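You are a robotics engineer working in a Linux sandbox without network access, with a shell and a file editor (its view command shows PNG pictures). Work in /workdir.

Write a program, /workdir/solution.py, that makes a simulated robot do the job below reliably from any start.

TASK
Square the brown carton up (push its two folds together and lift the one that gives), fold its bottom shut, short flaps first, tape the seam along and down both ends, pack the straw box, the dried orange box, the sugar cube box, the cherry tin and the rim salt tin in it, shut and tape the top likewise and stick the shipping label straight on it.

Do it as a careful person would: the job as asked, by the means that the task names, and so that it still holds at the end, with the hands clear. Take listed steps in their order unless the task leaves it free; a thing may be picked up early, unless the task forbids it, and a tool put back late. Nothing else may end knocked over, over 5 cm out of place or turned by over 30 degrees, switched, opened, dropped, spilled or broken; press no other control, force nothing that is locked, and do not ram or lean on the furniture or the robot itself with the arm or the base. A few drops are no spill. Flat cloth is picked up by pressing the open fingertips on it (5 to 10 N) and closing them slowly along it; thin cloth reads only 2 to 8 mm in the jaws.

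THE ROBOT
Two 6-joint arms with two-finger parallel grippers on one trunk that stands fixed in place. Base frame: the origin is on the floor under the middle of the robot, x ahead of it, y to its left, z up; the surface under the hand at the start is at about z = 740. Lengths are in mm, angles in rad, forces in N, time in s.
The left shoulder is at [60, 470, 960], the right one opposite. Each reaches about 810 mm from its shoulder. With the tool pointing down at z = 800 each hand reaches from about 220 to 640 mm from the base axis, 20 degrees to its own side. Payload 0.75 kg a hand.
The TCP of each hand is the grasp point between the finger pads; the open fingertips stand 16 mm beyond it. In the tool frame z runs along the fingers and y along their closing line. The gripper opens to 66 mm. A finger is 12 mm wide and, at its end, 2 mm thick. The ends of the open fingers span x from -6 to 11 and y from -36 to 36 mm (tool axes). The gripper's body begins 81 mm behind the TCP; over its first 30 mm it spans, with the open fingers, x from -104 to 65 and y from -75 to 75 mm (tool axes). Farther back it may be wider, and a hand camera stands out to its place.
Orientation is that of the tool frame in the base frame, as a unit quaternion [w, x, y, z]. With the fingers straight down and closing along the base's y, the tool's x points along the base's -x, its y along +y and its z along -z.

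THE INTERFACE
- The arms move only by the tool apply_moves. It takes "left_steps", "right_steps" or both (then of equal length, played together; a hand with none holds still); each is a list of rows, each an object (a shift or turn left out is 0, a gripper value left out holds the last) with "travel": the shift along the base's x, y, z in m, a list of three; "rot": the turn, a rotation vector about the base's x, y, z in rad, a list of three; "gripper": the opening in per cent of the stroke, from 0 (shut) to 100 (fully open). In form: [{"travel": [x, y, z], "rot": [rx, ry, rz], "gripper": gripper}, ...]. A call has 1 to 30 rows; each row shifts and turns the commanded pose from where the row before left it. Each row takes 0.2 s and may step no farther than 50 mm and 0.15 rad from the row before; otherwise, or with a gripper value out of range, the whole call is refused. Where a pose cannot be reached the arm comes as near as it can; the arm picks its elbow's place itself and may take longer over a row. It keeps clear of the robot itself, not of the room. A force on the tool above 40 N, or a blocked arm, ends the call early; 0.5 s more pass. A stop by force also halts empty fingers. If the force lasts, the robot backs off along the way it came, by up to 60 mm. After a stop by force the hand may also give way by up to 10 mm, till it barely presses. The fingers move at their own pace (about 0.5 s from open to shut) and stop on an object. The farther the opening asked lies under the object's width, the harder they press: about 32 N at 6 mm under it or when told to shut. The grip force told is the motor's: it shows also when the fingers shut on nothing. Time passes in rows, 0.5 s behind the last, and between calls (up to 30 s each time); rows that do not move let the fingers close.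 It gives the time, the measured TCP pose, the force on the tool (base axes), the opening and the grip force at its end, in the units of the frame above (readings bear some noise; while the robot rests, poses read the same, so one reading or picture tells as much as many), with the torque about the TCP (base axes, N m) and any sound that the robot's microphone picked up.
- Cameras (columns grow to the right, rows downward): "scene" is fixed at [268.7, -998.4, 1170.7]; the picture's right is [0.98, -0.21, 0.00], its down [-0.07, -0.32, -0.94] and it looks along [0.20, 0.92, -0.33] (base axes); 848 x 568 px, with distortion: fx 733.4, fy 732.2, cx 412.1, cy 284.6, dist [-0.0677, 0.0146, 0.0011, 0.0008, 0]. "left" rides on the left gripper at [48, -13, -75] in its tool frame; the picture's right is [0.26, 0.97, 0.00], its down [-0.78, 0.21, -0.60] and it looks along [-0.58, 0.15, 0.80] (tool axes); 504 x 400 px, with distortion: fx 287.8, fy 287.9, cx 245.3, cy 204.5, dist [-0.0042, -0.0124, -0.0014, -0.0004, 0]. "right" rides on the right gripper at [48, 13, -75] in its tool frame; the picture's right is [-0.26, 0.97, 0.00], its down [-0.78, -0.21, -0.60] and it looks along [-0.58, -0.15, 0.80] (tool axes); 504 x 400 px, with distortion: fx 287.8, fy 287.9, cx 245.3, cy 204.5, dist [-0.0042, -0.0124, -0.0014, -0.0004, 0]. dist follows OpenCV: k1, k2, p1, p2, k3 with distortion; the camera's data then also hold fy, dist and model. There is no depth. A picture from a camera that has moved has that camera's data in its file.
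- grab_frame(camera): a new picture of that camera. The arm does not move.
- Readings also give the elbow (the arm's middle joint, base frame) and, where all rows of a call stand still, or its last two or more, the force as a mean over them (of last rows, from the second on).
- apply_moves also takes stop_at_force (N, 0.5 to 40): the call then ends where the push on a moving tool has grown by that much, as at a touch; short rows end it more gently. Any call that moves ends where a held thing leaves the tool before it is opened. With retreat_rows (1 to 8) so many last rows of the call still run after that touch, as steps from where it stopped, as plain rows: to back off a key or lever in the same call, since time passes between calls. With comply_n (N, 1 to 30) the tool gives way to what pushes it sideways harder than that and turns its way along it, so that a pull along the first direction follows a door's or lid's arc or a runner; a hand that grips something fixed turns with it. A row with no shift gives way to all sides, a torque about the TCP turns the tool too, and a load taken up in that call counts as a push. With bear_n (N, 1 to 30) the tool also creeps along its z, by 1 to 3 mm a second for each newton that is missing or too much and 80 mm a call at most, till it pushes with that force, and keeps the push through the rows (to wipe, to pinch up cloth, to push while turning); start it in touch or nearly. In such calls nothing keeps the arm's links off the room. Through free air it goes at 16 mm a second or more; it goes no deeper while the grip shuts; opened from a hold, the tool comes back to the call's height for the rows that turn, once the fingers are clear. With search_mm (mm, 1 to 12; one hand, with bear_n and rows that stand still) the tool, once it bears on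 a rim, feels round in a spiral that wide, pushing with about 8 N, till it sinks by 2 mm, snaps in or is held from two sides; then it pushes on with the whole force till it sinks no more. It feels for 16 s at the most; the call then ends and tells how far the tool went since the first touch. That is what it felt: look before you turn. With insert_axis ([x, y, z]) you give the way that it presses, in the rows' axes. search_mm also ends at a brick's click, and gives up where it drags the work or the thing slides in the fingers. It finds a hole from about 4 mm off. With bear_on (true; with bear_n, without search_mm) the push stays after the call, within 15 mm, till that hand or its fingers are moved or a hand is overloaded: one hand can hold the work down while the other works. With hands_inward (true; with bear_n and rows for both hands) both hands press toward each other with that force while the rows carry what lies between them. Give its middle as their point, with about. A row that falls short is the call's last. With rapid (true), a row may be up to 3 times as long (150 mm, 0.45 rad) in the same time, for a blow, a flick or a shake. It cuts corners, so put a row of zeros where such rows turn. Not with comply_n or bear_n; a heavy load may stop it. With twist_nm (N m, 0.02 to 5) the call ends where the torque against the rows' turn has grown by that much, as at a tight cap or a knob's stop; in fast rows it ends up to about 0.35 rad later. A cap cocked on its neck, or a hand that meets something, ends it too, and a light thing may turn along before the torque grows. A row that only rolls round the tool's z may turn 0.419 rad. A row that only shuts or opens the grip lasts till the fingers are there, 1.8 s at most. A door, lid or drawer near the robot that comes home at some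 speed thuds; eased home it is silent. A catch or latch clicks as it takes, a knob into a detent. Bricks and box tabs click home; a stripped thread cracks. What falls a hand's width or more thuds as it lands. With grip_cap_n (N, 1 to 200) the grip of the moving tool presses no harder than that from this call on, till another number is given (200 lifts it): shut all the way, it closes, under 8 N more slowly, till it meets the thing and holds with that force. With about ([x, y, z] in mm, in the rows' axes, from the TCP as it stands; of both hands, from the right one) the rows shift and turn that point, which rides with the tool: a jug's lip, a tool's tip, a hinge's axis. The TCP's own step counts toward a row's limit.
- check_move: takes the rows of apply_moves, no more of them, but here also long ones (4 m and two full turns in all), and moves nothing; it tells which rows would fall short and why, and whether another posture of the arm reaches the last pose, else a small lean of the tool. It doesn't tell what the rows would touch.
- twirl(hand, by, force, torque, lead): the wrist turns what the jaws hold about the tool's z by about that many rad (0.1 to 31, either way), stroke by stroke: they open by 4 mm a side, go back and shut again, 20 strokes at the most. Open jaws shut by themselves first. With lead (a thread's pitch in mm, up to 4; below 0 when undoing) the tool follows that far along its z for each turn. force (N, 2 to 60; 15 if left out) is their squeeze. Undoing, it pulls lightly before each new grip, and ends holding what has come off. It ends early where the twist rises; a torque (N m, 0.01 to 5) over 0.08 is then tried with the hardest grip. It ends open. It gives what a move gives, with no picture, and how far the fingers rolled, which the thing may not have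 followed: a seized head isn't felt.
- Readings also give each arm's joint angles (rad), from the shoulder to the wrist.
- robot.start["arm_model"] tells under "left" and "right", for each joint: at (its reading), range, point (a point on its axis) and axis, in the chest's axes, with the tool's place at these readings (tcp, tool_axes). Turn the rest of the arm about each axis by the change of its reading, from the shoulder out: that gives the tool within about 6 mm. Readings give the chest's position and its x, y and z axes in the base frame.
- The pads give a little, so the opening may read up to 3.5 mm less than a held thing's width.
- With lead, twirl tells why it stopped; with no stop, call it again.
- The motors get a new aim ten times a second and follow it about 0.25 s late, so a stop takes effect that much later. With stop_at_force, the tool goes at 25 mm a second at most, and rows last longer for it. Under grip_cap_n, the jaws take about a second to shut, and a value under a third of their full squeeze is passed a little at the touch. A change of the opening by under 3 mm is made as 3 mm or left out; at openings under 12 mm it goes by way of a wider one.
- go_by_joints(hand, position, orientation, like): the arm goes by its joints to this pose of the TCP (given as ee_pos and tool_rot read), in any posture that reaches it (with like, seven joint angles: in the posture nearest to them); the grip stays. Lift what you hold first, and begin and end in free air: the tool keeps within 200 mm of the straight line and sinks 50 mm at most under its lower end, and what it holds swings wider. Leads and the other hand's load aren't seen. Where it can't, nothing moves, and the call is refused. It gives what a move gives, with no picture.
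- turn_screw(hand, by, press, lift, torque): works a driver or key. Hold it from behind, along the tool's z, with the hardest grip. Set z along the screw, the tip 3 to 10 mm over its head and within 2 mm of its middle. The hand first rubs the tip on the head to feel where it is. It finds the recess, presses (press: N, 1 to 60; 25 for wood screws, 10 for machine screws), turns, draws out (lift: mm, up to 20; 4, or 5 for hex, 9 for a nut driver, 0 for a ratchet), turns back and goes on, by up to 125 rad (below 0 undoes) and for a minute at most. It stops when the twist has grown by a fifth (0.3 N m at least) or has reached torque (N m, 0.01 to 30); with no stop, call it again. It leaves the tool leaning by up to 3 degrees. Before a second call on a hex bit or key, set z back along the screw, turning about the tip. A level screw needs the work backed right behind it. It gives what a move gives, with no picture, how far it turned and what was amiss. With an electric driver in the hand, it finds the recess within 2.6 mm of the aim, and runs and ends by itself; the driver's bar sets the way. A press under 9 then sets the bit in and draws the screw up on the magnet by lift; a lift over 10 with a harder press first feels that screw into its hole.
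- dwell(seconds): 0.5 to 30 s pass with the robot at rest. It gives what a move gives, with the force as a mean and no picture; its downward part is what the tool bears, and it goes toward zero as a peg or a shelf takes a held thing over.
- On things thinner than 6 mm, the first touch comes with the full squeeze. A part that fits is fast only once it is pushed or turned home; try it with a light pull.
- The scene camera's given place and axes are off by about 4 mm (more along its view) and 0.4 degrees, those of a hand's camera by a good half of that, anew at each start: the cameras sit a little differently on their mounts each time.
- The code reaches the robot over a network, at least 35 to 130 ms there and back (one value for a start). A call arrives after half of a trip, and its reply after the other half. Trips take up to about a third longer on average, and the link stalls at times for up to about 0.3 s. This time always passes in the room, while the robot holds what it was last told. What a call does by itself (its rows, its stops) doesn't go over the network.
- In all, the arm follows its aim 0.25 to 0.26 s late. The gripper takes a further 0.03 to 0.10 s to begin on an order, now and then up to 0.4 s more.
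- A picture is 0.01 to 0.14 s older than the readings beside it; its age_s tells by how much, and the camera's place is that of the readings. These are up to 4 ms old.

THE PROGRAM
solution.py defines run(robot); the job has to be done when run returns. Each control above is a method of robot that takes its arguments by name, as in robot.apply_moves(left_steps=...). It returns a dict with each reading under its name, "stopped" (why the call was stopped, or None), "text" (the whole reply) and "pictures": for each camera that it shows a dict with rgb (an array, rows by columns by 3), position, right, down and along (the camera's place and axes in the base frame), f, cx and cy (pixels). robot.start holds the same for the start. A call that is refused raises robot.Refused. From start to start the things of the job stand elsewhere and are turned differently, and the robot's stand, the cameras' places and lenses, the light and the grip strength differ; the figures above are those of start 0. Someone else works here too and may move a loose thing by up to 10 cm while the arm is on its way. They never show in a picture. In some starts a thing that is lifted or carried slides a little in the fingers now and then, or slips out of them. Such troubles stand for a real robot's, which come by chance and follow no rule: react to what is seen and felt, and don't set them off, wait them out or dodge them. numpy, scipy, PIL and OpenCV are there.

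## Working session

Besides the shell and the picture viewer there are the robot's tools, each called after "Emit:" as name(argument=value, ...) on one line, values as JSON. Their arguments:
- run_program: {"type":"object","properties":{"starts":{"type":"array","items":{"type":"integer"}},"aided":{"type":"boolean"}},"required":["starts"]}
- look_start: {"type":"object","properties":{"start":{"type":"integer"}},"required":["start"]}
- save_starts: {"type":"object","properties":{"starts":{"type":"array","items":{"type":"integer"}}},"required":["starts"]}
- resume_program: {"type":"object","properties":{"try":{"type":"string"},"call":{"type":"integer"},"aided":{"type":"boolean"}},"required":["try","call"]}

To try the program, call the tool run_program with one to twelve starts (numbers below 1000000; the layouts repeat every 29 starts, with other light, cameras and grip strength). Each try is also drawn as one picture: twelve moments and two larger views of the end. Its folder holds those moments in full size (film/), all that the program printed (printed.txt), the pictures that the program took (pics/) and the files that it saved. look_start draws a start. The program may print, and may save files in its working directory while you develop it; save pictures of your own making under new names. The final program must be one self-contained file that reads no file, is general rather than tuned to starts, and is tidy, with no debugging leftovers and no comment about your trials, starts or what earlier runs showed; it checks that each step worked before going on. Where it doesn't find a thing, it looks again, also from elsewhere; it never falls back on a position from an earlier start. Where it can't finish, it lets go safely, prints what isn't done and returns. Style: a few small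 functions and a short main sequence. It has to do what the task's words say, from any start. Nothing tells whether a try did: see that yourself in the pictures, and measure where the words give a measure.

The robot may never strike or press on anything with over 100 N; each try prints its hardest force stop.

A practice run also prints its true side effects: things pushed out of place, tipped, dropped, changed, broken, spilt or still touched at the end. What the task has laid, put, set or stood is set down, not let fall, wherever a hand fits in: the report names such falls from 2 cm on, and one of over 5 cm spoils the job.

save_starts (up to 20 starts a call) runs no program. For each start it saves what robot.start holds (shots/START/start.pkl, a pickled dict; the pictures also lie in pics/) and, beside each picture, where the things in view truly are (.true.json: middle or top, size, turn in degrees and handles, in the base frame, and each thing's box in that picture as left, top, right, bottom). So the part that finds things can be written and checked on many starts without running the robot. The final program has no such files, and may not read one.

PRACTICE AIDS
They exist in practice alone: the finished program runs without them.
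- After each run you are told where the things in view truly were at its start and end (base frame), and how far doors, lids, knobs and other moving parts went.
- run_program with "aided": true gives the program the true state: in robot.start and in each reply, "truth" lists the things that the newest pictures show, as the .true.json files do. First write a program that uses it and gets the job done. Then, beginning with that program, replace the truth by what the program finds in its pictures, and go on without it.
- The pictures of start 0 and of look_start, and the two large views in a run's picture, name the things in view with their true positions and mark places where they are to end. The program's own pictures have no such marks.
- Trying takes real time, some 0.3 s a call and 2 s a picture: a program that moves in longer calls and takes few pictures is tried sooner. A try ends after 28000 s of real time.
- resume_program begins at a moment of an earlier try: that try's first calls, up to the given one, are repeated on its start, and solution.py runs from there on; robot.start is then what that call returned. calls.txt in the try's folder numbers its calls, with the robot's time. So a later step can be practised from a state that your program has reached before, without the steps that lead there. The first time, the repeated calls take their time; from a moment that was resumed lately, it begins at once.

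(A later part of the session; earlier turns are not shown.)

Emit:
run_program(starts=[106,107,109,110,111,113,115,122,125,128,129,133], aided=true)

```text
start 106: the program ran to its end; ended at 1303 s after 723 calls; force stops 0; side effects: none; picture: runs/108_start106/film.png
truly, at the start (base frame, mm): brown carton middle [375.0, -15.0, 742.0], turned -90.0 degrees; straw box middle [330.0, 192.0, 753.0], turned -117.0 degrees; brown carton inside top [330.0, -15.0, 828.0], turned -90.0 degrees; dried orange box middle [557.0, 307.0, 757.0], turned -117.0 degrees; sugar cube box middle [553.0, -103.0, 755.0], turned -68.0 degrees; cherry tin middle [418.0, 332.0, 760.0], turned 9.0 degrees; rim salt tin middle [458.0, 171.0, 754.0], turned -150.0 degrees; shipping label middle [465.0, -555.0, 815.0], turned -90.0 degrees; brown carton back bottom flap middle [281.0, -185.0, 752.0], turned to 0.0 degrees (shut 90.0, open 0.0); brown carton back wall middle [375.0, -185.0, 752.0], turned to 178.0 degrees (shut 90.0, open 0.0); brown carton left wall middle [375.0, 20.0, 749.0], turned to 2.0 degrees (shut 90.0, open 0.0); brown carton back top flap middle [469.0, -185.0, 752.0], turned to 0.0 degrees (shut 90.0, open 0.0); brown carton front bottom flap middle [281.0, -15.0, 742.0], turned to 0.0 degrees (shut 90.0, open 0.0); brown carton left bottom flap middle [285.0, 20.0, 749.0], turned to 0.0 degrees (shut 90.0, open 0.0); brown carton left top flap middle [465.0, 20.0, 749.0], turned to 0.0 degrees (shut 90.0, open 0.0); brown carton front top flap middle [469.0, -15.0, 742.0], turned to 0.0 degrees (shut 90.0, open 0.0)
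truly, at the end (base frame, mm): brown carton middle [363.0, -147.0, 792.0], turned 147.0 degrees; shipping label middle [345.0, -85.0, 845.0], turned 56.0 degrees; red tape gun middle [406.0, -403.0, 769.0], turned 20.0 degrees; label feeder middle [491.0, -555.0, 777.0], turned -90.0 degrees; brown carton front top flap middle [386.0, -110.0, 843.0], turned to 90.1 degrees (shut 90.0, open 0.0)
truly, parts that move: brown carton back bottom flap turns from 90 (shut) to 0 (open) degrees: 0 at the start, -1.5 to 90.3 on the way, 90 at the end; brown carton back wall turns from 90 (shut) to 0 (open) degrees: 178 at the start, 45 to 178 on the way, 92.2 at the end; brown carton left wall turns from 90 (shut) to 0 (open) degrees: 2 at the start, 2 to 135 on the way, 87.8 at the end; brown carton back top flap turns from 90 (shut) to 0 (open) degrees: 0 at the start, -1.7 to 90.4 on the way, 89.9 at the end; brown carton front bottom flap turns from 90 (shut) to 0 (open) degrees: 0 at the start, -1.5 to 90.3 on the way, 90 at the end; brown carton left bottom flap turns from 90 (shut) to 0 (open) degrees: 0 at the start, 0 to 128.4 on the way, 89.7 at the end; brown carton left top flap turns from 90 (shut) to 0 (open) degrees: 0 at the start, 0 to 129.1 on the way, 89.8 at the end; brown carton front top flap turns from 90 (shut) to 0 (open) degrees: 0 at the start, -0.9 to 90.3 on the way, 90.1 at the end
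label off by 1.7659433276145706 1.088959865139045
The carton is packed, taped and labelled. ['taped2 at call 630']

start 107: the program ran to its end; ended at 1473 s after 875 calls; force stops 0; side effects: none; picture: runs/108_start107/film.png
truly, at the start (base frame, mm): brown carton middle [475.0, 35.0, 742.0], turned -90.0 degrees; straw box middle [332.0, 392.0, 753.0], turned -63.0 degrees; brown carton inside top [430.0, 35.0, 828.0], turned -90.0 degrees; dried orange box middle [469.0, 246.0, 757.0], turned -124.0 degrees; sugar cube box middle [604.0, 300.0, 755.0], turned -103.0 degrees; cherry tin middle [592.0, 426.0, 760.0], turned 17.0 degrees; rim salt tin middle [630.0, 192.0, 754.0], turned 78.0 degrees; shipping label middle [565.0, -505.0, 815.0], turned -90.0 degrees; brown carton back bottom flap middle [381.0, -135.0, 752.0], turned to 0.0 degrees (shut 90.0, open 0.0); brown carton right bottom flap middle [385.0, -170.0, 745.0], turned to -0.0 degrees (shut 90.0, open 0.0); brown carton front bottom flap middle [381.0, 35.0, 742.0], turned to 0.0 degrees (shut 90.0, open 0.0); brown carton back wall middle [475.0, -135.0, 752.0], turned to 178.0 degrees (shut 90.0, open 0.0); brown carton left bottom flap middle [385.0, 70.0, 749.0], turned to 0.0 degrees (shut 90.0, open 0.0); brown carton left wall middle [475.0, 70.0, 749.0], turned to 2.0 degrees (shut 90.0, open 0.0); brown carton back top flap middle [569.0, -135.0, 752.0], turned to 0.0 degrees (shut 90.0, open 0.0); brown carton front top flap middle [569.0, 35.0, 742.0], turned to 0.0 degrees (shut 90.0, open 0.0)
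truly, at the end (base frame, mm): brown carton middle [371.0, -137.0, 792.0], turned 148.0 degrees; shipping label middle [374.0, -84.0, 845.0], turned 57.0 degrees; red tape gun middle [522.0, -371.0, 769.0], turned -6.0 degrees; brown carton front top flap middle [394.0, -100.0, 843.0], turned to 90.2 degrees (shut 90.0, open 0.0); grooved post middle [343.0, -765.0, 797.0], turned 0.0 degrees; label feeder middle [591.0, -505.0, 777.0], turned -90.0 degrees
truly, parts that move: brown carton back bottom flap turns from 90 (shut) to 0 (open) degrees: 0 at the start, -1.3 to 90.3 on the way, 90 at the end; brown carton right bottom flap turns from 90 (shut) to 0 (open) degrees: -0 at the start, -0 to 129.1 on the way, 89.7 at the end; brown carton front bottom flap turns from 90 (shut) to 0 (open) degrees: 0 at the start, -1.4 to 90.3 on the way, 90 at the end; brown carton back wall turns from 90 (shut) to 0 (open) degrees: 178 at the start, 45 to 178 on the way, 92.3 at the end; brown carton left bottom flap turns from 90 (shut) to 0 (open) degrees: 0 at the start, 0 to 122.1 on the way, 89.7 at the end; brown carton left wall turns from 90 (shut) to 0 (open) degrees: 2 at the start, 2 to 135 on the way, 87.7 at the end; brown carton back top flap turns from 90 (shut) to 0 (open) degrees: 0 at the start, 0 to 90.3 on the way, 89.9 at the end; brown carton front top flap turns from 90 (shut) to 0 (open) degrees: 0 at the start, -0.7 to 90.3 on the way, 90.2 at the end
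Trying again, as the tape does not cover the seam and both ends.
label off by 3.153696478653764 1.2053559521200359
The carton is packed, taped and labelled. ['taped2 at call 782']

start 109: the program ran to its end; ended at 1275 s after 728 calls; force stops 0; side effects: none; picture: runs/108_start109/film.png
truly, at the start (base frame, mm): brown carton middle [384.0, 65.0, 742.0], turned -91.0 degrees; straw box middle [290.0, 330.0, 753.0], turned 101.0 degrees; brown carton inside top [339.0, 66.0, 828.0], turned -91.0 degrees; dried orange box middle [400.0, 282.0, 757.0], turned -82.0 degrees; sugar cube box middle [592.0, 18.0, 755.0], turned 6.0 degrees; cherry tin middle [464.0, 395.0, 760.0], turned -110.0 degrees; rim salt tin middle [341.0, 496.0, 754.0], turned -61.0 degrees; shipping label middle [553.0, -491.0, 815.0], turned -85.0 degrees; grooved post middle [293.0, -715.0, 797.0], turned 0.0 degrees; pink star pane middle [380.0, -760.0, 799.0], turned -90.0 degrees; mirror pane middle [425.0, -760.0, 799.0], turned -90.0 degrees; blue star pane middle [470.0, -760.0, 799.0], turned -90.0 degrees; grooved post middle [295.0, -803.0, 797.0], turned -90.0 degrees; pane holder middle [425.0, -760.0, 756.0], turned -90.0 degrees; brown carton left wall middle [385.0, 100.0, 749.0], turned to 2.0 degrees (shut 90.0, open 0.0); brown carton left bottom flap middle [295.0, 102.0, 749.0], turned to 0.0 degrees (shut 90.0, open 0.0)
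truly, at the end (base frame, mm): brown carton middle [367.0, -149.0, 792.0], turned 150.0 degrees; shipping label middle [368.0, -94.0, 845.0], turned 59.0 degrees; grooved post middle [293.0, -715.0, 797.0], turned 0.0 degrees; red tape gun middle [488.0, -301.0, 769.0], turned 3.0 degrees; brown carton front top flap middle [388.0, -111.0, 843.0], turned to 90.2 degrees (shut 90.0, open 0.0); label feeder middle [579.0, -489.0, 777.0], turned -85.0 degrees; pink star pane middle [380.0, -760.0, 799.0], turned -90.0 degrees
truly, parts that move: brown carton left wall turns from 90 (shut) to 0 (open) degrees: 2 at the start, 2 to 135 on the way, 87.7 at the end; brown carton left bottom flap turns from 90 (shut) to 0 (open) degrees: 0 at the start, 0 to 127.5 on the way, 89.7 at the end; brown carton left top flap turns from 90 (shut) to 0 (open) degrees: 0 at the start, -1 to 130.5 on the way, 89.9 at the end; brown carton front bottom flap turns from 90 (shut) to 0 (open) degrees: 0 at the start, -0.1 to 90.3 on the way, 90 at the end; brown carton front top flap turns from 90 (shut) to 0 (open) degrees: 0 at the start, -0.9 to 90.3 on the way, 90.2 at the end; brown carton back wall turns from 90 (shut) to 0 (open) degrees: 178 at the start, 45 to 178 on the way, 92.3 at the end; brown carton right wall turns from 90 (shut) to 0 (open) degrees: 2 at the start, 2 to 135 on the way, 87.7 at the end; brown carton back bottom flap turns from 90 (shut) to 0 (open) degrees: 0 at the start, -0.1 to 90.3 on the way, 90 at the end
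Trying again, as the fingers missed the dried orange box.
label off by 4.022461792532986 0.6210033224188165
The carton is packed, taped and labelled. ['taped2 at call 632']

start 110: the program ran to its end; ended at 1124 s after 651 calls; force stops 0; side effects: none; picture: runs/108_start110/film.png
truly, at the start (base frame, mm): brown carton middle [419.0, 48.0, 742.0], turned -80.0 degrees; straw box middle [474.0, 445.0, 753.0], turned -177.0 degrees; brown carton inside top [375.0, 40.0, 828.0], turned -80.0 degrees; dried orange box middle [308.0, 374.0, 757.0], turned -112.0 degrees; sugar cube box middle [508.0, 307.0, 755.0], turned -135.0 degrees; cherry tin middle [602.0, 395.0, 760.0], turned 83.0 degrees; rim salt tin middle [401.0, 307.0, 754.0], turned 169.0 degrees; shipping label middle [407.0, -463.0, 815.0], turned -108.0 degrees; brown carton back bottom flap middle [355.0, -135.0, 752.0], turned to 0.0 degrees (shut 90.0, open 0.0); brown carton back wall middle [448.0, -120.0, 752.0], turned to 178.0 degrees (shut 90.0, open 0.0); brown carton front bottom flap middle [327.0, 32.0, 742.0], turned to 0.0 degrees (shut 90.0, open 0.0); brown carton right bottom flap middle [365.0, -169.0, 745.0], turned to -0.0 degrees (shut 90.0, open 0.0); brown carton left bottom flap middle [325.0, 67.0, 749.0], turned to 0.0 degrees (shut 90.0, open 0.0); brown carton right wall middle [454.0, -154.0, 745.0], turned to 2.0 degrees (shut 90.0, open 0.0); brown carton left wall middle [413.0, 83.0, 749.0], turned to 2.0 degrees (shut 90.0, open 0.0); brown carton back top flap middle [540.0, -104.0, 752.0], turned to 0.0 degrees (shut 90.0, open 0.0)
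truly, at the end (base frame, mm): brown carton middle [367.0, -158.0, 792.0], turned 153.0 degrees; shipping label middle [371.0, -105.0, 845.0], turned 64.0 degrees; label feeder middle [431.0, -471.0, 777.0], turned -108.0 degrees; grooved post middle [293.0, -715.0, 797.0], turned 0.0 degrees; brown carton front top flap middle [386.0, -119.0, 843.0], turned to 90.2 degrees (shut 90.0, open 0.0); red tape gun middle [511.0, -309.0, 769.0], turned -7.0 degrees; pink star pane middle [380.0, -760.0, 799.0], turned -90.0 degrees
truly, parts that move: brown carton back bottom flap turns from 90 (shut) to 0 (open) degrees: 0 at the start, -0.3 to 90.3 on the way, 90 at the end; brown carton back wall turns from 90 (shut) to 0 (open) degrees: 178 at the start, 45 to 178 on the way, 89.9 at the end; brown carton front bottom flap turns from 90 (shut) to 0 (open) degrees: 0 at the start, 0 to 90.3 on the way, 90 at the end; brown carton right bottom flap turns from 90 (shut) to 0 (open) degrees: -0 at the start, -0 to 128.9 on the way, 89.7 at the end; brown carton left bottom flap turns from 90 (shut) to 0 (open) degrees: 0 at the start, 0 to 128.2 on the way, 89.7 at the end; brown carton right wall turns from 90 (shut) to 0 (open) degrees: 2 at the start, 2 to 135 on the way, 90.1 at the end; brown carton left wall turns from 90 (shut) to 0 (open) degrees: 2 at the start, 2 to 135 on the way, 90.1 at the end; brown carton back top flap turns from 90 (shut) to 0 (open) degrees: 0 at the start, -0.6 to 90.3 on the way, 89.9 at the end
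label off by 5.518881399648901 0.46648652611909497
The carton is packed, taped and labelled. ['taped2 at call 560']

start 111: the program ran to its end; ended at 1110 s after 662 calls; force stops 0; side effects: none; picture: runs/108_start111/film.png
truly, at the start (base frame, mm): brown carton middle [393.0, 115.0, 742.0], turned -87.0 degrees; straw box middle [299.0, 346.0, 753.0], turned 110.0 degrees; brown carton inside top [349.0, 113.0, 828.0], turned -87.0 degrees; dried orange box middle [446.0, 407.0, 757.0], turned 95.0 degrees; sugar cube box middle [438.0, 298.0, 755.0], turned 8.0 degrees; cherry tin middle [335.0, 516.0, 760.0], turned 77.0 degrees; rim salt tin middle [480.0, 502.0, 754.0], turned -155.0 degrees; shipping label middle [411.0, -461.0, 815.0], turned -61.0 degrees; brown carton back wall middle [401.0, -55.0, 752.0], turned to 178.0 degrees (shut 90.0, open 0.0); brown carton back bottom flap middle [307.0, -59.0, 752.0], turned to 0.0 degrees (shut 90.0, open 0.0); brown carton front bottom flap middle [299.0, 110.0, 742.0], turned to 0.0 degrees (shut 90.0, open 0.0); brown carton back top flap middle [494.0, -51.0, 752.0], turned to 0.0 degrees (shut 90.0, open 0.0); brown carton left bottom flap middle [302.0, 146.0, 749.0], turned to 0.0 degrees (shut 90.0, open 0.0); brown carton left wall middle [392.0, 150.0, 749.0], turned to 2.0 degrees (shut 90.0, open 0.0); brown carton front top flap middle [487.0, 119.0, 742.0], turned to 0.0 degrees (shut 90.0, open 0.0); brown carton left top flap middle [481.0, 154.0, 749.0], turned to 0.0 degrees (shut 90.0, open 0.0)
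truly, at the end (base frame, mm): brown carton middle [370.0, -111.0, 792.0], turned 154.0 degrees; shipping label middle [350.0, -50.0, 845.0], turned 65.0 degrees; label feeder middle [434.0, -449.0, 777.0], turned -61.0 degrees; grooved post middle [293.0, -665.0, 797.0], turned 0.0 degrees; pink star pane middle [380.0, -710.0, 799.0], turned -90.0 degrees; red tape gun middle [437.0, -251.0, 769.0], turned 8.0 degrees; mirror pane middle [425.0, -710.0, 799.0], turned -90.0 degrees; grooved post middle [295.0, -753.0, 797.0], turned -90.0 degrees; blue star pane middle [470.0, -710.0, 799.0], turned -90.0 degrees
truly, parts that move: brown carton back wall turns from 90 (shut) to 0 (open) degrees: 178 at the start, 45 to 178 on the way, 92.2 at the end; brown carton back bottom flap turns from 90 (shut) to 0 (open) degrees: 0 at the start, -0.4 to 90.3 on the way, 90 at the end; brown carton front bottom flap turns from 90 (shut) to 0 (open) degrees: 0 at the start, -0.4 to 90.3 on the way, 90 at the end; brown carton back top flap turns from 90 (shut) to 0 (open) degrees: 0 at the start, -0.7 to 90.3 on the way, 89.9 at the end; brown carton left bottom flap turns from 90 (shut) to 0 (open) degrees: 0 at the start, 0 to 126 on the way, 89.7 at the end; brown carton left wall turns from 90 (shut) to 0 (open) degrees: 2 at the start, 2 to 135 on the way, 87.8 at the end; brown carton front top flap turns from 90 (shut) to 0 (open) degrees: 0 at the start, -0.5 to 90.3 on the way, 90.2 at the end; brown carton left top flap turns from 90 (shut) to 0 (open) degrees: 0 at the start, -1.7 to 129.8 on the way, 89.9 at the end
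label off by 2.6365282895312627 0.6758353496724147
The carton is packed, taped and labelled. ['taped2 at call 569']

start 113: the program ran to its end; ended at 1107 s after 637 calls; force stops 0; side effects: none; picture: runs/108_start113/film.png
truly, at the start (base frame, mm): brown carton middle [405.0, 15.0, 742.0], turned -104.0 degrees; straw box middle [358.0, 253.0, 753.0], turned 58.0 degrees; brown carton inside top [361.0, 26.0, 828.0], turned -104.0 degrees; dried orange box middle [547.0, 423.0, 757.0], turned 72.0 degrees; sugar cube box middle [471.0, 248.0, 755.0], turned 136.0 degrees; cherry tin middle [355.0, 371.0, 760.0], turned 2.0 degrees; rim salt tin middle [643.0, 206.0, 754.0], turned 165.0 degrees; shipping label middle [538.0, -546.0, 815.0], turned -57.0 degrees; brown carton back wall middle [363.0, -150.0, 752.0], turned to 178.0 degrees (shut 90.0, open 0.0); brown carton back bottom flap middle [272.0, -127.0, 752.0], turned to 0.0 degrees (shut 90.0, open 0.0); brown carton left wall middle [413.0, 49.0, 749.0], turned to 2.0 degrees (shut 90.0, open 0.0); brown carton front bottom flap middle [314.0, 38.0, 742.0], turned to 0.0 degrees (shut 90.0, open 0.0); brown carton left bottom flap middle [326.0, 71.0, 749.0], turned to 0.0 degrees (shut 90.0, open 0.0); brown carton right bottom flap middle [267.0, -162.0, 745.0], turned to -0.0 degrees (shut 90.0, open 0.0); brown carton back top flap middle [454.0, -173.0, 752.0], turned to 0.0 degrees (shut 90.0, open 0.0); brown carton front top flap middle [495.0, -8.0, 742.0], turned to 0.0 degrees (shut 90.0, open 0.0)
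truly, at the end (base frame, mm): brown carton middle [368.0, -144.0, 792.0], turned 148.0 degrees; shipping label middle [373.0, -89.0, 845.0], turned 58.0 degrees; red tape gun middle [508.0, -336.0, 769.0], turned -4.0 degrees; brown carton front top flap middle [391.0, -107.0, 843.0], turned to 90.1 degrees (shut 90.0, open 0.0); label feeder middle [560.0, -532.0, 777.0], turned -57.0 degrees; grooved post middle [293.0, -765.0, 797.0], turned 0.0 degrees
truly, parts that move: brown carton back wall turns from 90 (shut) to 0 (open) degrees: 178 at the start, 45 to 178 on the way, 92.2 at the end; brown carton back bottom flap turns from 90 (shut) to 0 (open) degrees: 0 at the start, -0.1 to 90.3 on the way, 90 at the end; brown carton left wall turns from 90 (shut) to 0 (open) degrees: 2 at the start, 2 to 135 on the way, 87.8 at the end; brown carton front bottom flap turns from 90 (shut) to 0 (open) degrees: 0 at the start, -0.4 to 90.3 on the way, 90 at the end; brown carton left bottom flap turns from 90 (shut) to 0 (open) degrees: 0 at the start, 0 to 125.3 on the way, 89.7 at the end; brown carton right bottom flap turns from 90 (shut) to 0 (open) degrees: -0 at the start, -0 to 129 on the way, 89.7 at the end; brown carton back top flap turns from 90 (shut) to 0 (open) degrees: 0 at the start, 0 to 90.3 on the way, 89.9 at the end; brown carton front top flap turns from 90 (shut) to 0 (open) degrees: 0 at the start, -0.7 to 90.3 on the way, 90.1 at the end
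label off by 3.3053073041732612 0.3528372935188652
The carton is packed, taped and labelled. ['taped2 at call 548']

start 115: the program ran to its end; ended at 1260 s after 711 calls; force stops 0; side effects: none; picture: runs/108_start115/film.png
truly, at the start (base frame, mm): brown carton middle [375.0, 70.0, 742.0], turned -83.0 degrees; straw box middle [310.0, 404.0, 753.0], turned -107.0 degrees; brown carton inside top [331.0, 65.0, 828.0], turned -83.0 degrees; dried orange box middle [596.0, 450.0, 757.0], turned -164.0 degrees; sugar cube box middle [529.0, 263.0, 755.0], turned -141.0 degrees; cherry tin middle [415.0, 267.0, 760.0], turned 74.0 degrees; rim salt tin middle [483.0, 357.0, 754.0], turned 39.0 degrees; shipping label middle [496.0, -475.0, 815.0], turned -118.0 degrees; brown carton back wall middle [396.0, -98.0, 752.0], turned to 178.0 degrees (shut 90.0, open 0.0); brown carton back bottom flap middle [303.0, -110.0, 752.0], turned to 0.0 degrees (shut 90.0, open 0.0); brown carton front bottom flap middle [282.0, 59.0, 742.0], turned to 0.0 degrees (shut 90.0, open 0.0); brown carton left wall middle [371.0, 105.0, 749.0], turned to 2.0 degrees (shut 90.0, open 0.0); brown carton left bottom flap middle [281.0, 94.0, 749.0], turned to 0.0 degrees (shut 90.0, open 0.0); brown carton back top flap middle [489.0, -87.0, 752.0], turned to 0.0 degrees (shut 90.0, open 0.0); brown carton front top flap middle [468.0, 82.0, 742.0], turned to 0.0 degrees (shut 90.0, open 0.0); brown carton left top flap middle [460.0, 116.0, 749.0], turned to 0.0 degrees (shut 90.0, open 0.0)
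truly, at the end (base frame, mm): brown carton middle [379.0, -157.0, 792.0], turned 158.0 degrees; shipping label middle [372.0, -108.0, 845.0], turned 68.0 degrees; label feeder middle [519.0, -487.0, 777.0], turned -118.0 degrees; red tape gun middle [423.0, -278.0, 769.0], turned -2.0 degrees; grooved post middle [293.0, -715.0, 797.0], turned 0.0 degrees; brown carton front top flap middle [395.0, -117.0, 843.0], turned to 90.2 degrees (shut 90.0, open 0.0); pink star pane middle [380.0, -760.0, 799.0], turned -90.0 degrees
truly, parts that move: brown carton back wall turns from 90 (shut) to 0 (open) degrees: 178 at the start, 45 to 178 on the way, 92.3 at the end; brown carton back bottom flap turns from 90 (shut) to 0 (open) degrees: 0 at the start, -0.1 to 90.3 on the way, 90 at the end; brown carton front bottom flap turns from 90 (shut) to 0 (open) degrees: 0 at the start, -0.4 to 90.3 on the way, 90 at the end; brown carton left wall turns from 90 (shut) to 0 (open) degrees: 2 at the start, 2 to 135 on the way, 87.7 at the end; brown carton left bottom flap turns from 90 (shut) to 0 (open) degrees: 0 at the start, 0 to 126.6 on the way, 89.7 at the end; brown carton back top flap turns from 90 (shut) to 0 (open) degrees: 0 at the start, -0.6 to 90.3 on the way, 89.9 at the end; brown carton front top flap turns from 90 (shut) to 0 (open) degrees: 0 at the start, -0.2 to 90.3 on the way, 90.2 at the end; brown carton left top flap turns from 90 (shut) to 0 (open) degrees: 0 at the start, -1.6 to 131.5 on the way, 89.9 at the end
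Trying again, as the fingers missed the sugar cube box.
label off by 3.5057758829717747 0.19632795270731138
The carton is packed, taped and labelled. ['taped2 at call 619']

start 122: the program ran to its end; ended at 1371 s after 801 calls; force stops 0; side effects: none; picture: runs/108_start122/film.png
truly, at the start (base frame, mm): brown carton middle [402.0, -54.0, 742.0], turned -77.0 degrees; straw box middle [377.0, 319.0, 753.0], turned -81.0 degrees; brown carton inside top [359.0, -65.0, 828.0], turned -77.0 degrees; dried orange box middle [309.0, 134.0, 757.0], turned -173.0 degrees; sugar cube box middle [448.0, 216.0, 755.0], turned 85.0 degrees; cherry tin middle [577.0, 90.0, 760.0], turned -151.0 degrees; rim salt tin middle [546.0, 237.0, 754.0], turned 73.0 degrees; shipping label middle [442.0, -594.0, 815.0], turned -56.0 degrees; brown carton front bottom flap middle [311.0, -76.0, 742.0], turned to 0.0 degrees (shut 90.0, open 0.0); brown carton left bottom flap middle [306.0, -41.0, 749.0], turned to 0.0 degrees (shut 90.0, open 0.0); brown carton back bottom flap middle [350.0, -241.0, 752.0], turned to 0.0 degrees (shut 90.0, open 0.0); brown carton left wall middle [394.0, -20.0, 749.0], turned to 2.0 degrees (shut 90.0, open 0.0); brown carton back wall middle [441.0, -220.0, 752.0], turned to 178.0 degrees (shut 90.0, open 0.0); brown carton left top flap middle [481.0, 0.0, 749.0], turned to 0.0 degrees (shut 90.0, open 0.0); brown carton front top flap middle [493.0, -33.0, 742.0], turned to 0.0 degrees (shut 90.0, open 0.0); brown carton back top flap middle [532.0, -198.0, 752.0], turned to 0.0 degrees (shut 90.0, open 0.0)
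truly, at the end (base frame, mm): brown carton middle [360.0, -141.0, 792.0], turned 146.0 degrees; shipping label middle [368.0, -88.0, 845.0], turned 55.0 degrees; label feeder middle [464.0, -580.0, 777.0], turned -56.0 degrees; red tape gun middle [541.0, -413.0, 769.0], turned -6.0 degrees; brown carton front top flap middle [384.0, -105.0, 843.0], turned to 90.2 degrees (shut 90.0, open 0.0)
truly, parts that move: brown carton front bottom flap turns from 90 (shut) to 0 (open) degrees: 0 at the start, -0.3 to 90.3 on the way, 90 at the end; brown carton left bottom flap turns from 90 (shut) to 0 (open) degrees: 0 at the start, 0 to 129.9 on the way, 89.7 at the end; brown carton back bottom flap turns from 90 (shut) to 0 (open) degrees: 0 at the start, 0 to 90.3 on the way, 90 at the end; brown carton left wall turns from 90 (shut) to 0 (open) degrees: 2 at the start, 2 to 135 on the way, 89.4 at the end; brown carton back wall turns from 90 (shut) to 0 (open) degrees: 178 at the start, 45 to 178 on the way, 90.6 at the end; brown carton left top flap turns from 90 (shut) to 0 (open) degrees: 0 at the start, -0.3 to 129 on the way, 90 at the end; brown carton front top flap turns from 90 (shut) to 0 (open) degrees: 0 at the start, -0.6 to 90.3 on the way, 90.2 at the end; brown carton back top flap turns from 90 (shut) to 0 (open) degrees: 0 at the start, -1 to 90.4 on the way, 89.9 at the end
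Trying again, as the tape does not cover the seam and both ends.
label off by 3.2792534252222922 1.247686516290375
The carton is packed, taped and labelled. ['taped2 at call 707']

start 125: the program ran to its end; ended at 1355 s after 777 calls; force stops 4, the hardest at 40 N; side effects: none; picture: runs/108_start125/film.png
truly, at the start (base frame, mm): straw box middle [383.0, 546.0, 753.0], turned -90.0 degrees; brown carton inside top [480.0, 185.0, 828.0], turned -90.0 degrees; dried orange box middle [704.0, 212.0, 757.0], turned -93.0 degrees; sugar cube box middle [499.0, 435.0, 755.0], turned 97.0 degrees; cherry tin middle [638.0, 438.0, 760.0], turned 84.0 degrees; rim salt tin middle [607.0, 576.0, 754.0], turned 11.0 degrees; shipping label middle [615.0, -355.0, 815.0], turned -90.0 degrees; brown carton back bottom flap middle [431.0, 15.0, 752.0], turned to 0.0 degrees (shut 90.0, open 0.0); brown carton right bottom flap middle [435.0, -20.0, 745.0], turned to -0.0 degrees (shut 90.0, open 0.0); brown carton front bottom flap middle [431.0, 185.0, 742.0], turned to 0.0 degrees (shut 90.0, open 0.0); brown carton back wall middle [525.0, 15.0, 752.0], turned to 178.0 degrees (shut 90.0, open 0.0); brown carton right wall middle [525.0, -20.0, 745.0], turned to 2.0 degrees (shut 90.0, open 0.0); brown carton left bottom flap middle [435.0, 220.0, 749.0], turned to 0.0 degrees (shut 90.0, open 0.0); brown carton left wall middle [525.0, 220.0, 749.0], turned to 2.0 degrees (shut 90.0, open 0.0); brown carton back top flap middle [619.0, 15.0, 752.0], turned to 0.0 degrees (shut 90.0, open 0.0); brown carton right top flap middle [615.0, -20.0, 745.0], turned to -0.0 degrees (shut 90.0, open 0.0)
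truly, at the end (base frame, mm): brown carton middle [406.0, -88.0, 792.0], turned 149.0 degrees; shipping label middle [406.0, -35.0, 845.0], turned 59.0 degrees; grooved post middle [393.0, -615.0, 797.0], turned 0.0 degrees; grooved post middle [395.0, -703.0, 797.0], turned -90.0 degrees; pink star pane middle [480.0, -660.0, 799.0], turned -90.0 degrees; light bar middle [312.0, -665.0, 748.0], turned -90.0 degrees; mirror pane middle [525.0, -660.0, 799.0], turned -90.0 degrees
truly, parts that move: brown carton back bottom flap turns from 90 (shut) to 0 (open) degrees: 0 at the start, -0.1 to 90.3 on the way, 90 at the end; brown carton right bottom flap turns from 90 (shut) to 0 (open) degrees: -0 at the start, -0 to 132 on the way, 89.7 at the end; brown carton front bottom flap turns from 90 (shut) to 0 (open) degrees: 0 at the start, -1.4 to 90.3 on the way, 90 at the end; brown carton back wall turns from 90 (shut) to 0 (open) degrees: 178 at the start, 45 to 178 on the way, 92.2 at the end; brown carton right wall turns from 90 (shut) to 0 (open) degrees: 2 at the start, 2 to 135 on the way, 87.8 at the end; brown carton left bottom flap turns from 90 (shut) to 0 (open) degrees: 0 at the start, -1.2 to 124.8 on the way, 89.7 at the end; brown carton left wall turns from 90 (shut) to 0 (open) degrees: 2 at the start, 2 to 135 on the way, 87.8 at the end; brown carton back top flap turns from 90 (shut) to 0 (open) degrees: 0 at the start, -9.9 to 90.4 on the way, 89.8 at the end
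Trying again, as a move was cut short (stopped in row 1 (right hand): the force on the tool passed its limit a
Trying again, as a short flap did not stay folded.
Trying again, as a move was cut short (stopped in row 4 (right hand): the force on the tool passed its limit a
Trying again, as a move was cut short (stopped in row 4 (right hand): the force on the tool passed its limit a
Trying again, as a move was cut short (stopped in row 4 (right hand): the force on the tool passed its limit a
label off by 1.882700433514079 0.24607828290095562
The carton is packed, taped and labelled. ['taped2 at call 677']

start 128: the program ran to its end; ended at 1330 s after 767 calls; force stops 0; side effects: straw box was let fall 4 cm into its place; picture: runs/108_start128/film.png
truly, at the start (base frame, mm): brown carton middle [483.0, -50.0, 742.0], turned -105.0 degrees; straw box middle [305.0, 193.0, 753.0], turned -84.0 degrees; brown carton inside top [440.0, -39.0, 828.0], turned -105.0 degrees; dried orange box middle [647.0, 265.0, 757.0], turned 161.0 degrees; sugar cube box middle [479.0, 191.0, 755.0], turned 87.0 degrees; cherry tin middle [422.0, 322.0, 760.0], turned 55.0 degrees; rim salt tin middle [537.0, 365.0, 754.0], turned -148.0 degrees; shipping label middle [386.0, -570.0, 815.0], turned -115.0 degrees; brown carton back bottom flap middle [349.0, -190.0, 752.0], turned to 0.0 degrees (shut 90.0, open 0.0); brown carton front bottom flap middle [392.0, -26.0, 742.0], turned to 0.0 degrees (shut 90.0, open 0.0); brown carton left bottom flap middle [405.0, 7.0, 749.0], turned to 0.0 degrees (shut 90.0, open 0.0); brown carton right bottom flap middle [344.0, -225.0, 745.0], turned to -0.0 degrees (shut 90.0, open 0.0); brown carton back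 wall middle [440.0, -214.0, 752.0], turned to 178.0 degrees (shut 90.0, open 0.0); brown carton left wall middle [492.0, -16.0, 749.0], turned to 2.0 degrees (shut 90.0, open 0.0); brown carton back top flap middle [531.0, -238.0, 752.0], turned to 0.0 degrees (shut 90.0, open 0.0); brown carton left top flap middle [579.0, -39.0, 749.0], turned to 0.0 degrees (shut 90.0, open 0.0)
truly, at the end (base frame, mm): brown carton middle [360.0, -132.0, 792.0], turned 149.0 degrees; shipping label middle [365.0, -78.0, 845.0], turned 59.0 degrees; label feeder middle [409.0, -581.0, 777.0], turned -115.0 degrees; red tape gun middle [551.0, -409.0, 769.0], turned -15.0 degrees; brown carton front top flap middle [382.0, -95.0, 843.0], turned to 90.2 degrees (shut 90.0, open 0.0)
truly, parts that move: brown carton back bottom flap turns from 90 (shut) to 0 (open) degrees: 0 at the start, 0 to 90.3 on the way, 90 at the end; brown carton front bottom flap turns from 90 (shut) to 0 (open) degrees: 0 at the start, -0.3 to 90.3 on the way, 90 at the end; brown carton left bottom flap turns from 90 (shut) to 0 (open) degrees: 0 at the start, 0 to 124.7 on the way, 89.7 at the end; brown carton right bottom flap turns from 90 (shut) to 0 (open) degrees: -0 at the start, -0 to 128.6 on the way, 89.7 at the end; brown carton back wall turns from 90 (shut) to 0 (open) degrees: 178 at the start, 45 to 178 on the way, 92.2 at the end; brown carton left wall turns from 90 (shut) to 0 (open) degrees: 2 at the start, 2 to 135 on the way, 87.8 at the end; brown carton back top flap turns from 90 (shut) to 0 (open) degrees: 0 at the start, -3.8 to 90.3 on the way, 89.9 at the end; brown carton left top flap turns from 90 (shut) to 0 (open) degrees: 0 at the start, -1.9 to 129.9 on the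 way, 89.9 at the end
Trying again, as a move was cut short (stopped in row 7 (left hand): the held thing left the tool; the command
Trying again, as a move was cut short (stopped in row 4 (left hand): the held thing left the tool; the command
label off by 6.377635596547462 0.2449403050865872
The carton is packed, taped and labelled. ['taped2 at call 675']

start 129: the program ran to its end; ended at 1301 s after 763 calls; force stops 0; side effects: none; picture: runs/108_start129/film.png
truly, at the start (base frame, mm): brown carton middle [420.0, 72.0, 742.0], turned -74.0 degrees; straw box middle [326.0, 300.0, 753.0], turned -69.0 degrees; brown carton inside top [377.0, 60.0, 828.0], turned -74.0 degrees; dried orange box middle [610.0, 389.0, 757.0], turned 115.0 degrees; sugar cube box middle [585.0, 193.0, 755.0], turned -86.0 degrees; cherry tin middle [448.0, 294.0, 760.0], turned -69.0 degrees; rim salt tin middle [447.0, 402.0, 754.0], turned 39.0 degrees; shipping label middle [470.0, -509.0, 815.0], turned -97.0 degrees; brown carton front bottom flap middle [330.0, 47.0, 742.0], turned to 0.0 degrees (shut 90.0, open 0.0); brown carton left bottom flap middle [324.0, 82.0, 749.0], turned to 0.0 degrees (shut 90.0, open 0.0); brown carton back bottom flap middle [375.0, -116.0, 752.0], turned to 0.0 degrees (shut 90.0, open 0.0); brown carton right bottom flap middle [388.0, -149.0, 745.0], turned to -0.0 degrees (shut 90.0, open 0.0); brown carton left wall middle [411.0, 106.0, 749.0], turned to 2.0 degrees (shut 90.0, open 0.0); brown carton back wall middle [466.0, -91.0, 752.0], turned to 178.0 degrees (shut 90.0, open 0.0); brown carton left top flap middle [497.0, 130.0, 749.0], turned to 0.0 degrees (shut 90.0, open 0.0); brown carton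 right wall middle [475.0, -125.0, 745.0], turned to 2.0 degrees (shut 90.0, open 0.0)
truly, at the end (base frame, mm): brown carton middle [368.0, -152.0, 792.0], turned 148.0 degrees; shipping label middle [374.0, -98.0, 845.0], turned 59.0 degrees; label feeder middle [496.0, -512.0, 777.0], turned -97.0 degrees; brown carton front top flap middle [391.0, -116.0, 843.0], turned to 90.2 degrees (shut 90.0, open 0.0); red tape gun middle [535.0, -321.0, 769.0], turned -6.0 degrees; grooved post middle [343.0, -765.0, 797.0], turned 0.0 degrees
truly, parts that move: brown carton front bottom flap turns from 90 (shut) to 0 (open) degrees: 0 at the start, -0.5 to 90.3 on the way, 90 at the end; brown carton left bottom flap turns from 90 (shut) to 0 (open) degrees: 0 at the start, 0 to 126.9 on the way, 89.7 at the end; brown carton back bottom flap turns from 90 (shut) to 0 (open) degrees: 0 at the start, -0.4 to 90.3 on the way, 90 at the end; brown carton right bottom flap turns from 90 (shut) to 0 (open) degrees: -0 at the start, -0 to 130.6 on the way, 89.7 at the end; brown carton left wall turns from 90 (shut) to 0 (open) degrees: 2 at the start, 2 to 135 on the way, 87.9 at the end; brown carton back wall turns from 90 (shut) to 0 (open) degrees: 178 at the start, 45 to 178 on the way, 92.1 at the end; brown carton left top flap turns from 90 (shut) to 0 (open) degrees: 0 at the start, -2 to 131 on the way, 89.9 at the end; brown carton right wall turns from 90 (shut) to 0 (open) degrees: 2 at the start, 2 to 135 on the way, 87.9 at the end
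Trying again, as the carton's folds did not give.
Trying again, as the carton's folds did not give.
label off by 3.813314121998219 0.11809114620319891
The carton is packed, taped and labelled. ['taped2 at call 663']

start 133: the program ran to its end; ended at 1882 s after 1118 calls; force stops 2, the hardest at 40 N; side effects: none; picture: runs/108_start133/film.png
truly, at the start (base frame, mm): brown carton middle [448.0, 111.0, 742.0], turned -108.0 degrees; straw box middle [476.0, 555.0, 753.0], turned -27.0 degrees; brown carton inside top [405.0, 125.0, 828.0], turned -108.0 degrees; dried orange box middle [336.0, 322.0, 757.0], turned -80.0 degrees; sugar cube box middle [629.0, 339.0, 755.0], turned 85.0 degrees; cherry tin middle [355.0, 502.0, 760.0], turned -154.0 degrees; rim salt tin middle [518.0, 297.0, 754.0], turned -115.0 degrees; shipping label middle [478.0, -448.0, 815.0], turned -82.0 degrees; brown carton back bottom flap middle [307.0, -22.0, 752.0], turned to 0.0 degrees (shut 90.0, open 0.0); brown carton back wall middle [396.0, -51.0, 752.0], turned to 178.0 degrees (shut 90.0, open 0.0); brown carton right bottom flap middle [300.0, -57.0, 745.0], turned to -0.0 degrees (shut 90.0, open 0.0); brown carton front bottom flap middle [359.0, 140.0, 742.0], turned to 0.0 degrees (shut 90.0, open 0.0); brown carton back top flap middle [486.0, -79.0, 752.0], turned to 0.0 degrees (shut 90.0, open 0.0); brown carton left bottom flap middle [373.0, 172.0, 749.0], turned to 0.0 degrees (shut 90.0, open 0.0); brown carton left wall middle [459.0, 145.0, 749.0], turned to 2.0 degrees (shut 90.0, open 0.0); brown carton front top flap middle [537.0, 83.0, 742.0], turned to 0.0 degrees (shut 90.0, open 0.0)
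truly, at the end (base frame, mm): brown carton middle [351.0, -78.0, 792.0], turned 154.0 degrees; shipping label middle [349.0, -26.0, 845.0], turned 64.0 degrees; grooved post middle [293.0, -665.0, 797.0], turned 0.0 degrees; label feeder middle [504.0, -445.0, 777.0], turned -82.0 degrees; pink star pane middle [380.0, -710.0, 799.0], turned -90.0 degrees; mirror pane middle [425.0, -710.0, 799.0], turned -90.0 degrees; grooved post middle [295.0, -753.0, 797.0], turned -90.0 degrees; blue star pane middle [470.0, -710.0, 799.0], turned -90.0 degrees
truly, parts that move: brown carton back bottom flap turns from 90 (shut) to 0 (open) degrees: 0 at the start, -0.3 to 90.3 on the way, 90 at the end; brown carton back wall turns from 90 (shut) to 0 (open) degrees: 178 at the start, 45 to 178 on the way, 92.1 at the end; brown carton right bottom flap turns from 90 (shut) to 0 (open) degrees: -0 at the start, -0 to 129.1 on the way, 89.7 at the end; brown carton front bottom flap turns from 90 (shut) to 0 (open) degrees: 0 at the start, -0.3 to 90.3 on the way, 90 at the end; brown carton back top flap turns from 90 (shut) to 0 (open) degrees: 0 at the start, -0.4 to 90.3 on the way, 89.9 at the end; brown carton left bottom flap turns from 90 (shut) to 0 (open) degrees: 0 at the start, 0 to 124.4 on the way, 89.7 at the end; brown carton left wall turns from 90 (shut) to 0 (open) degrees: 2 at the start, 2 to 135 on the way, 87.9 at the end; brown carton front top flap turns from 90 (shut) to 0 (open) degrees: 0 at the start, -1 to 90.3 on the way, 90.2 at the end
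Trying again, as a move was cut short (stopped in row 3 (right hand): the force on the tool passed its limit a
Trying again, as a move was cut short (stopped in row 3 (right hand): the force on the tool passed its limit a
Trying again, as the fingers missed the sugar cube box.
Trying again, as the tape does not cover the seam and both ends.
Trying again, as the tape does not cover the seam and both ends.
label off by 2.187776152354177 0.007046783744277804
The carton is packed, taped and labelled. ['taped2 at call 1026']
```

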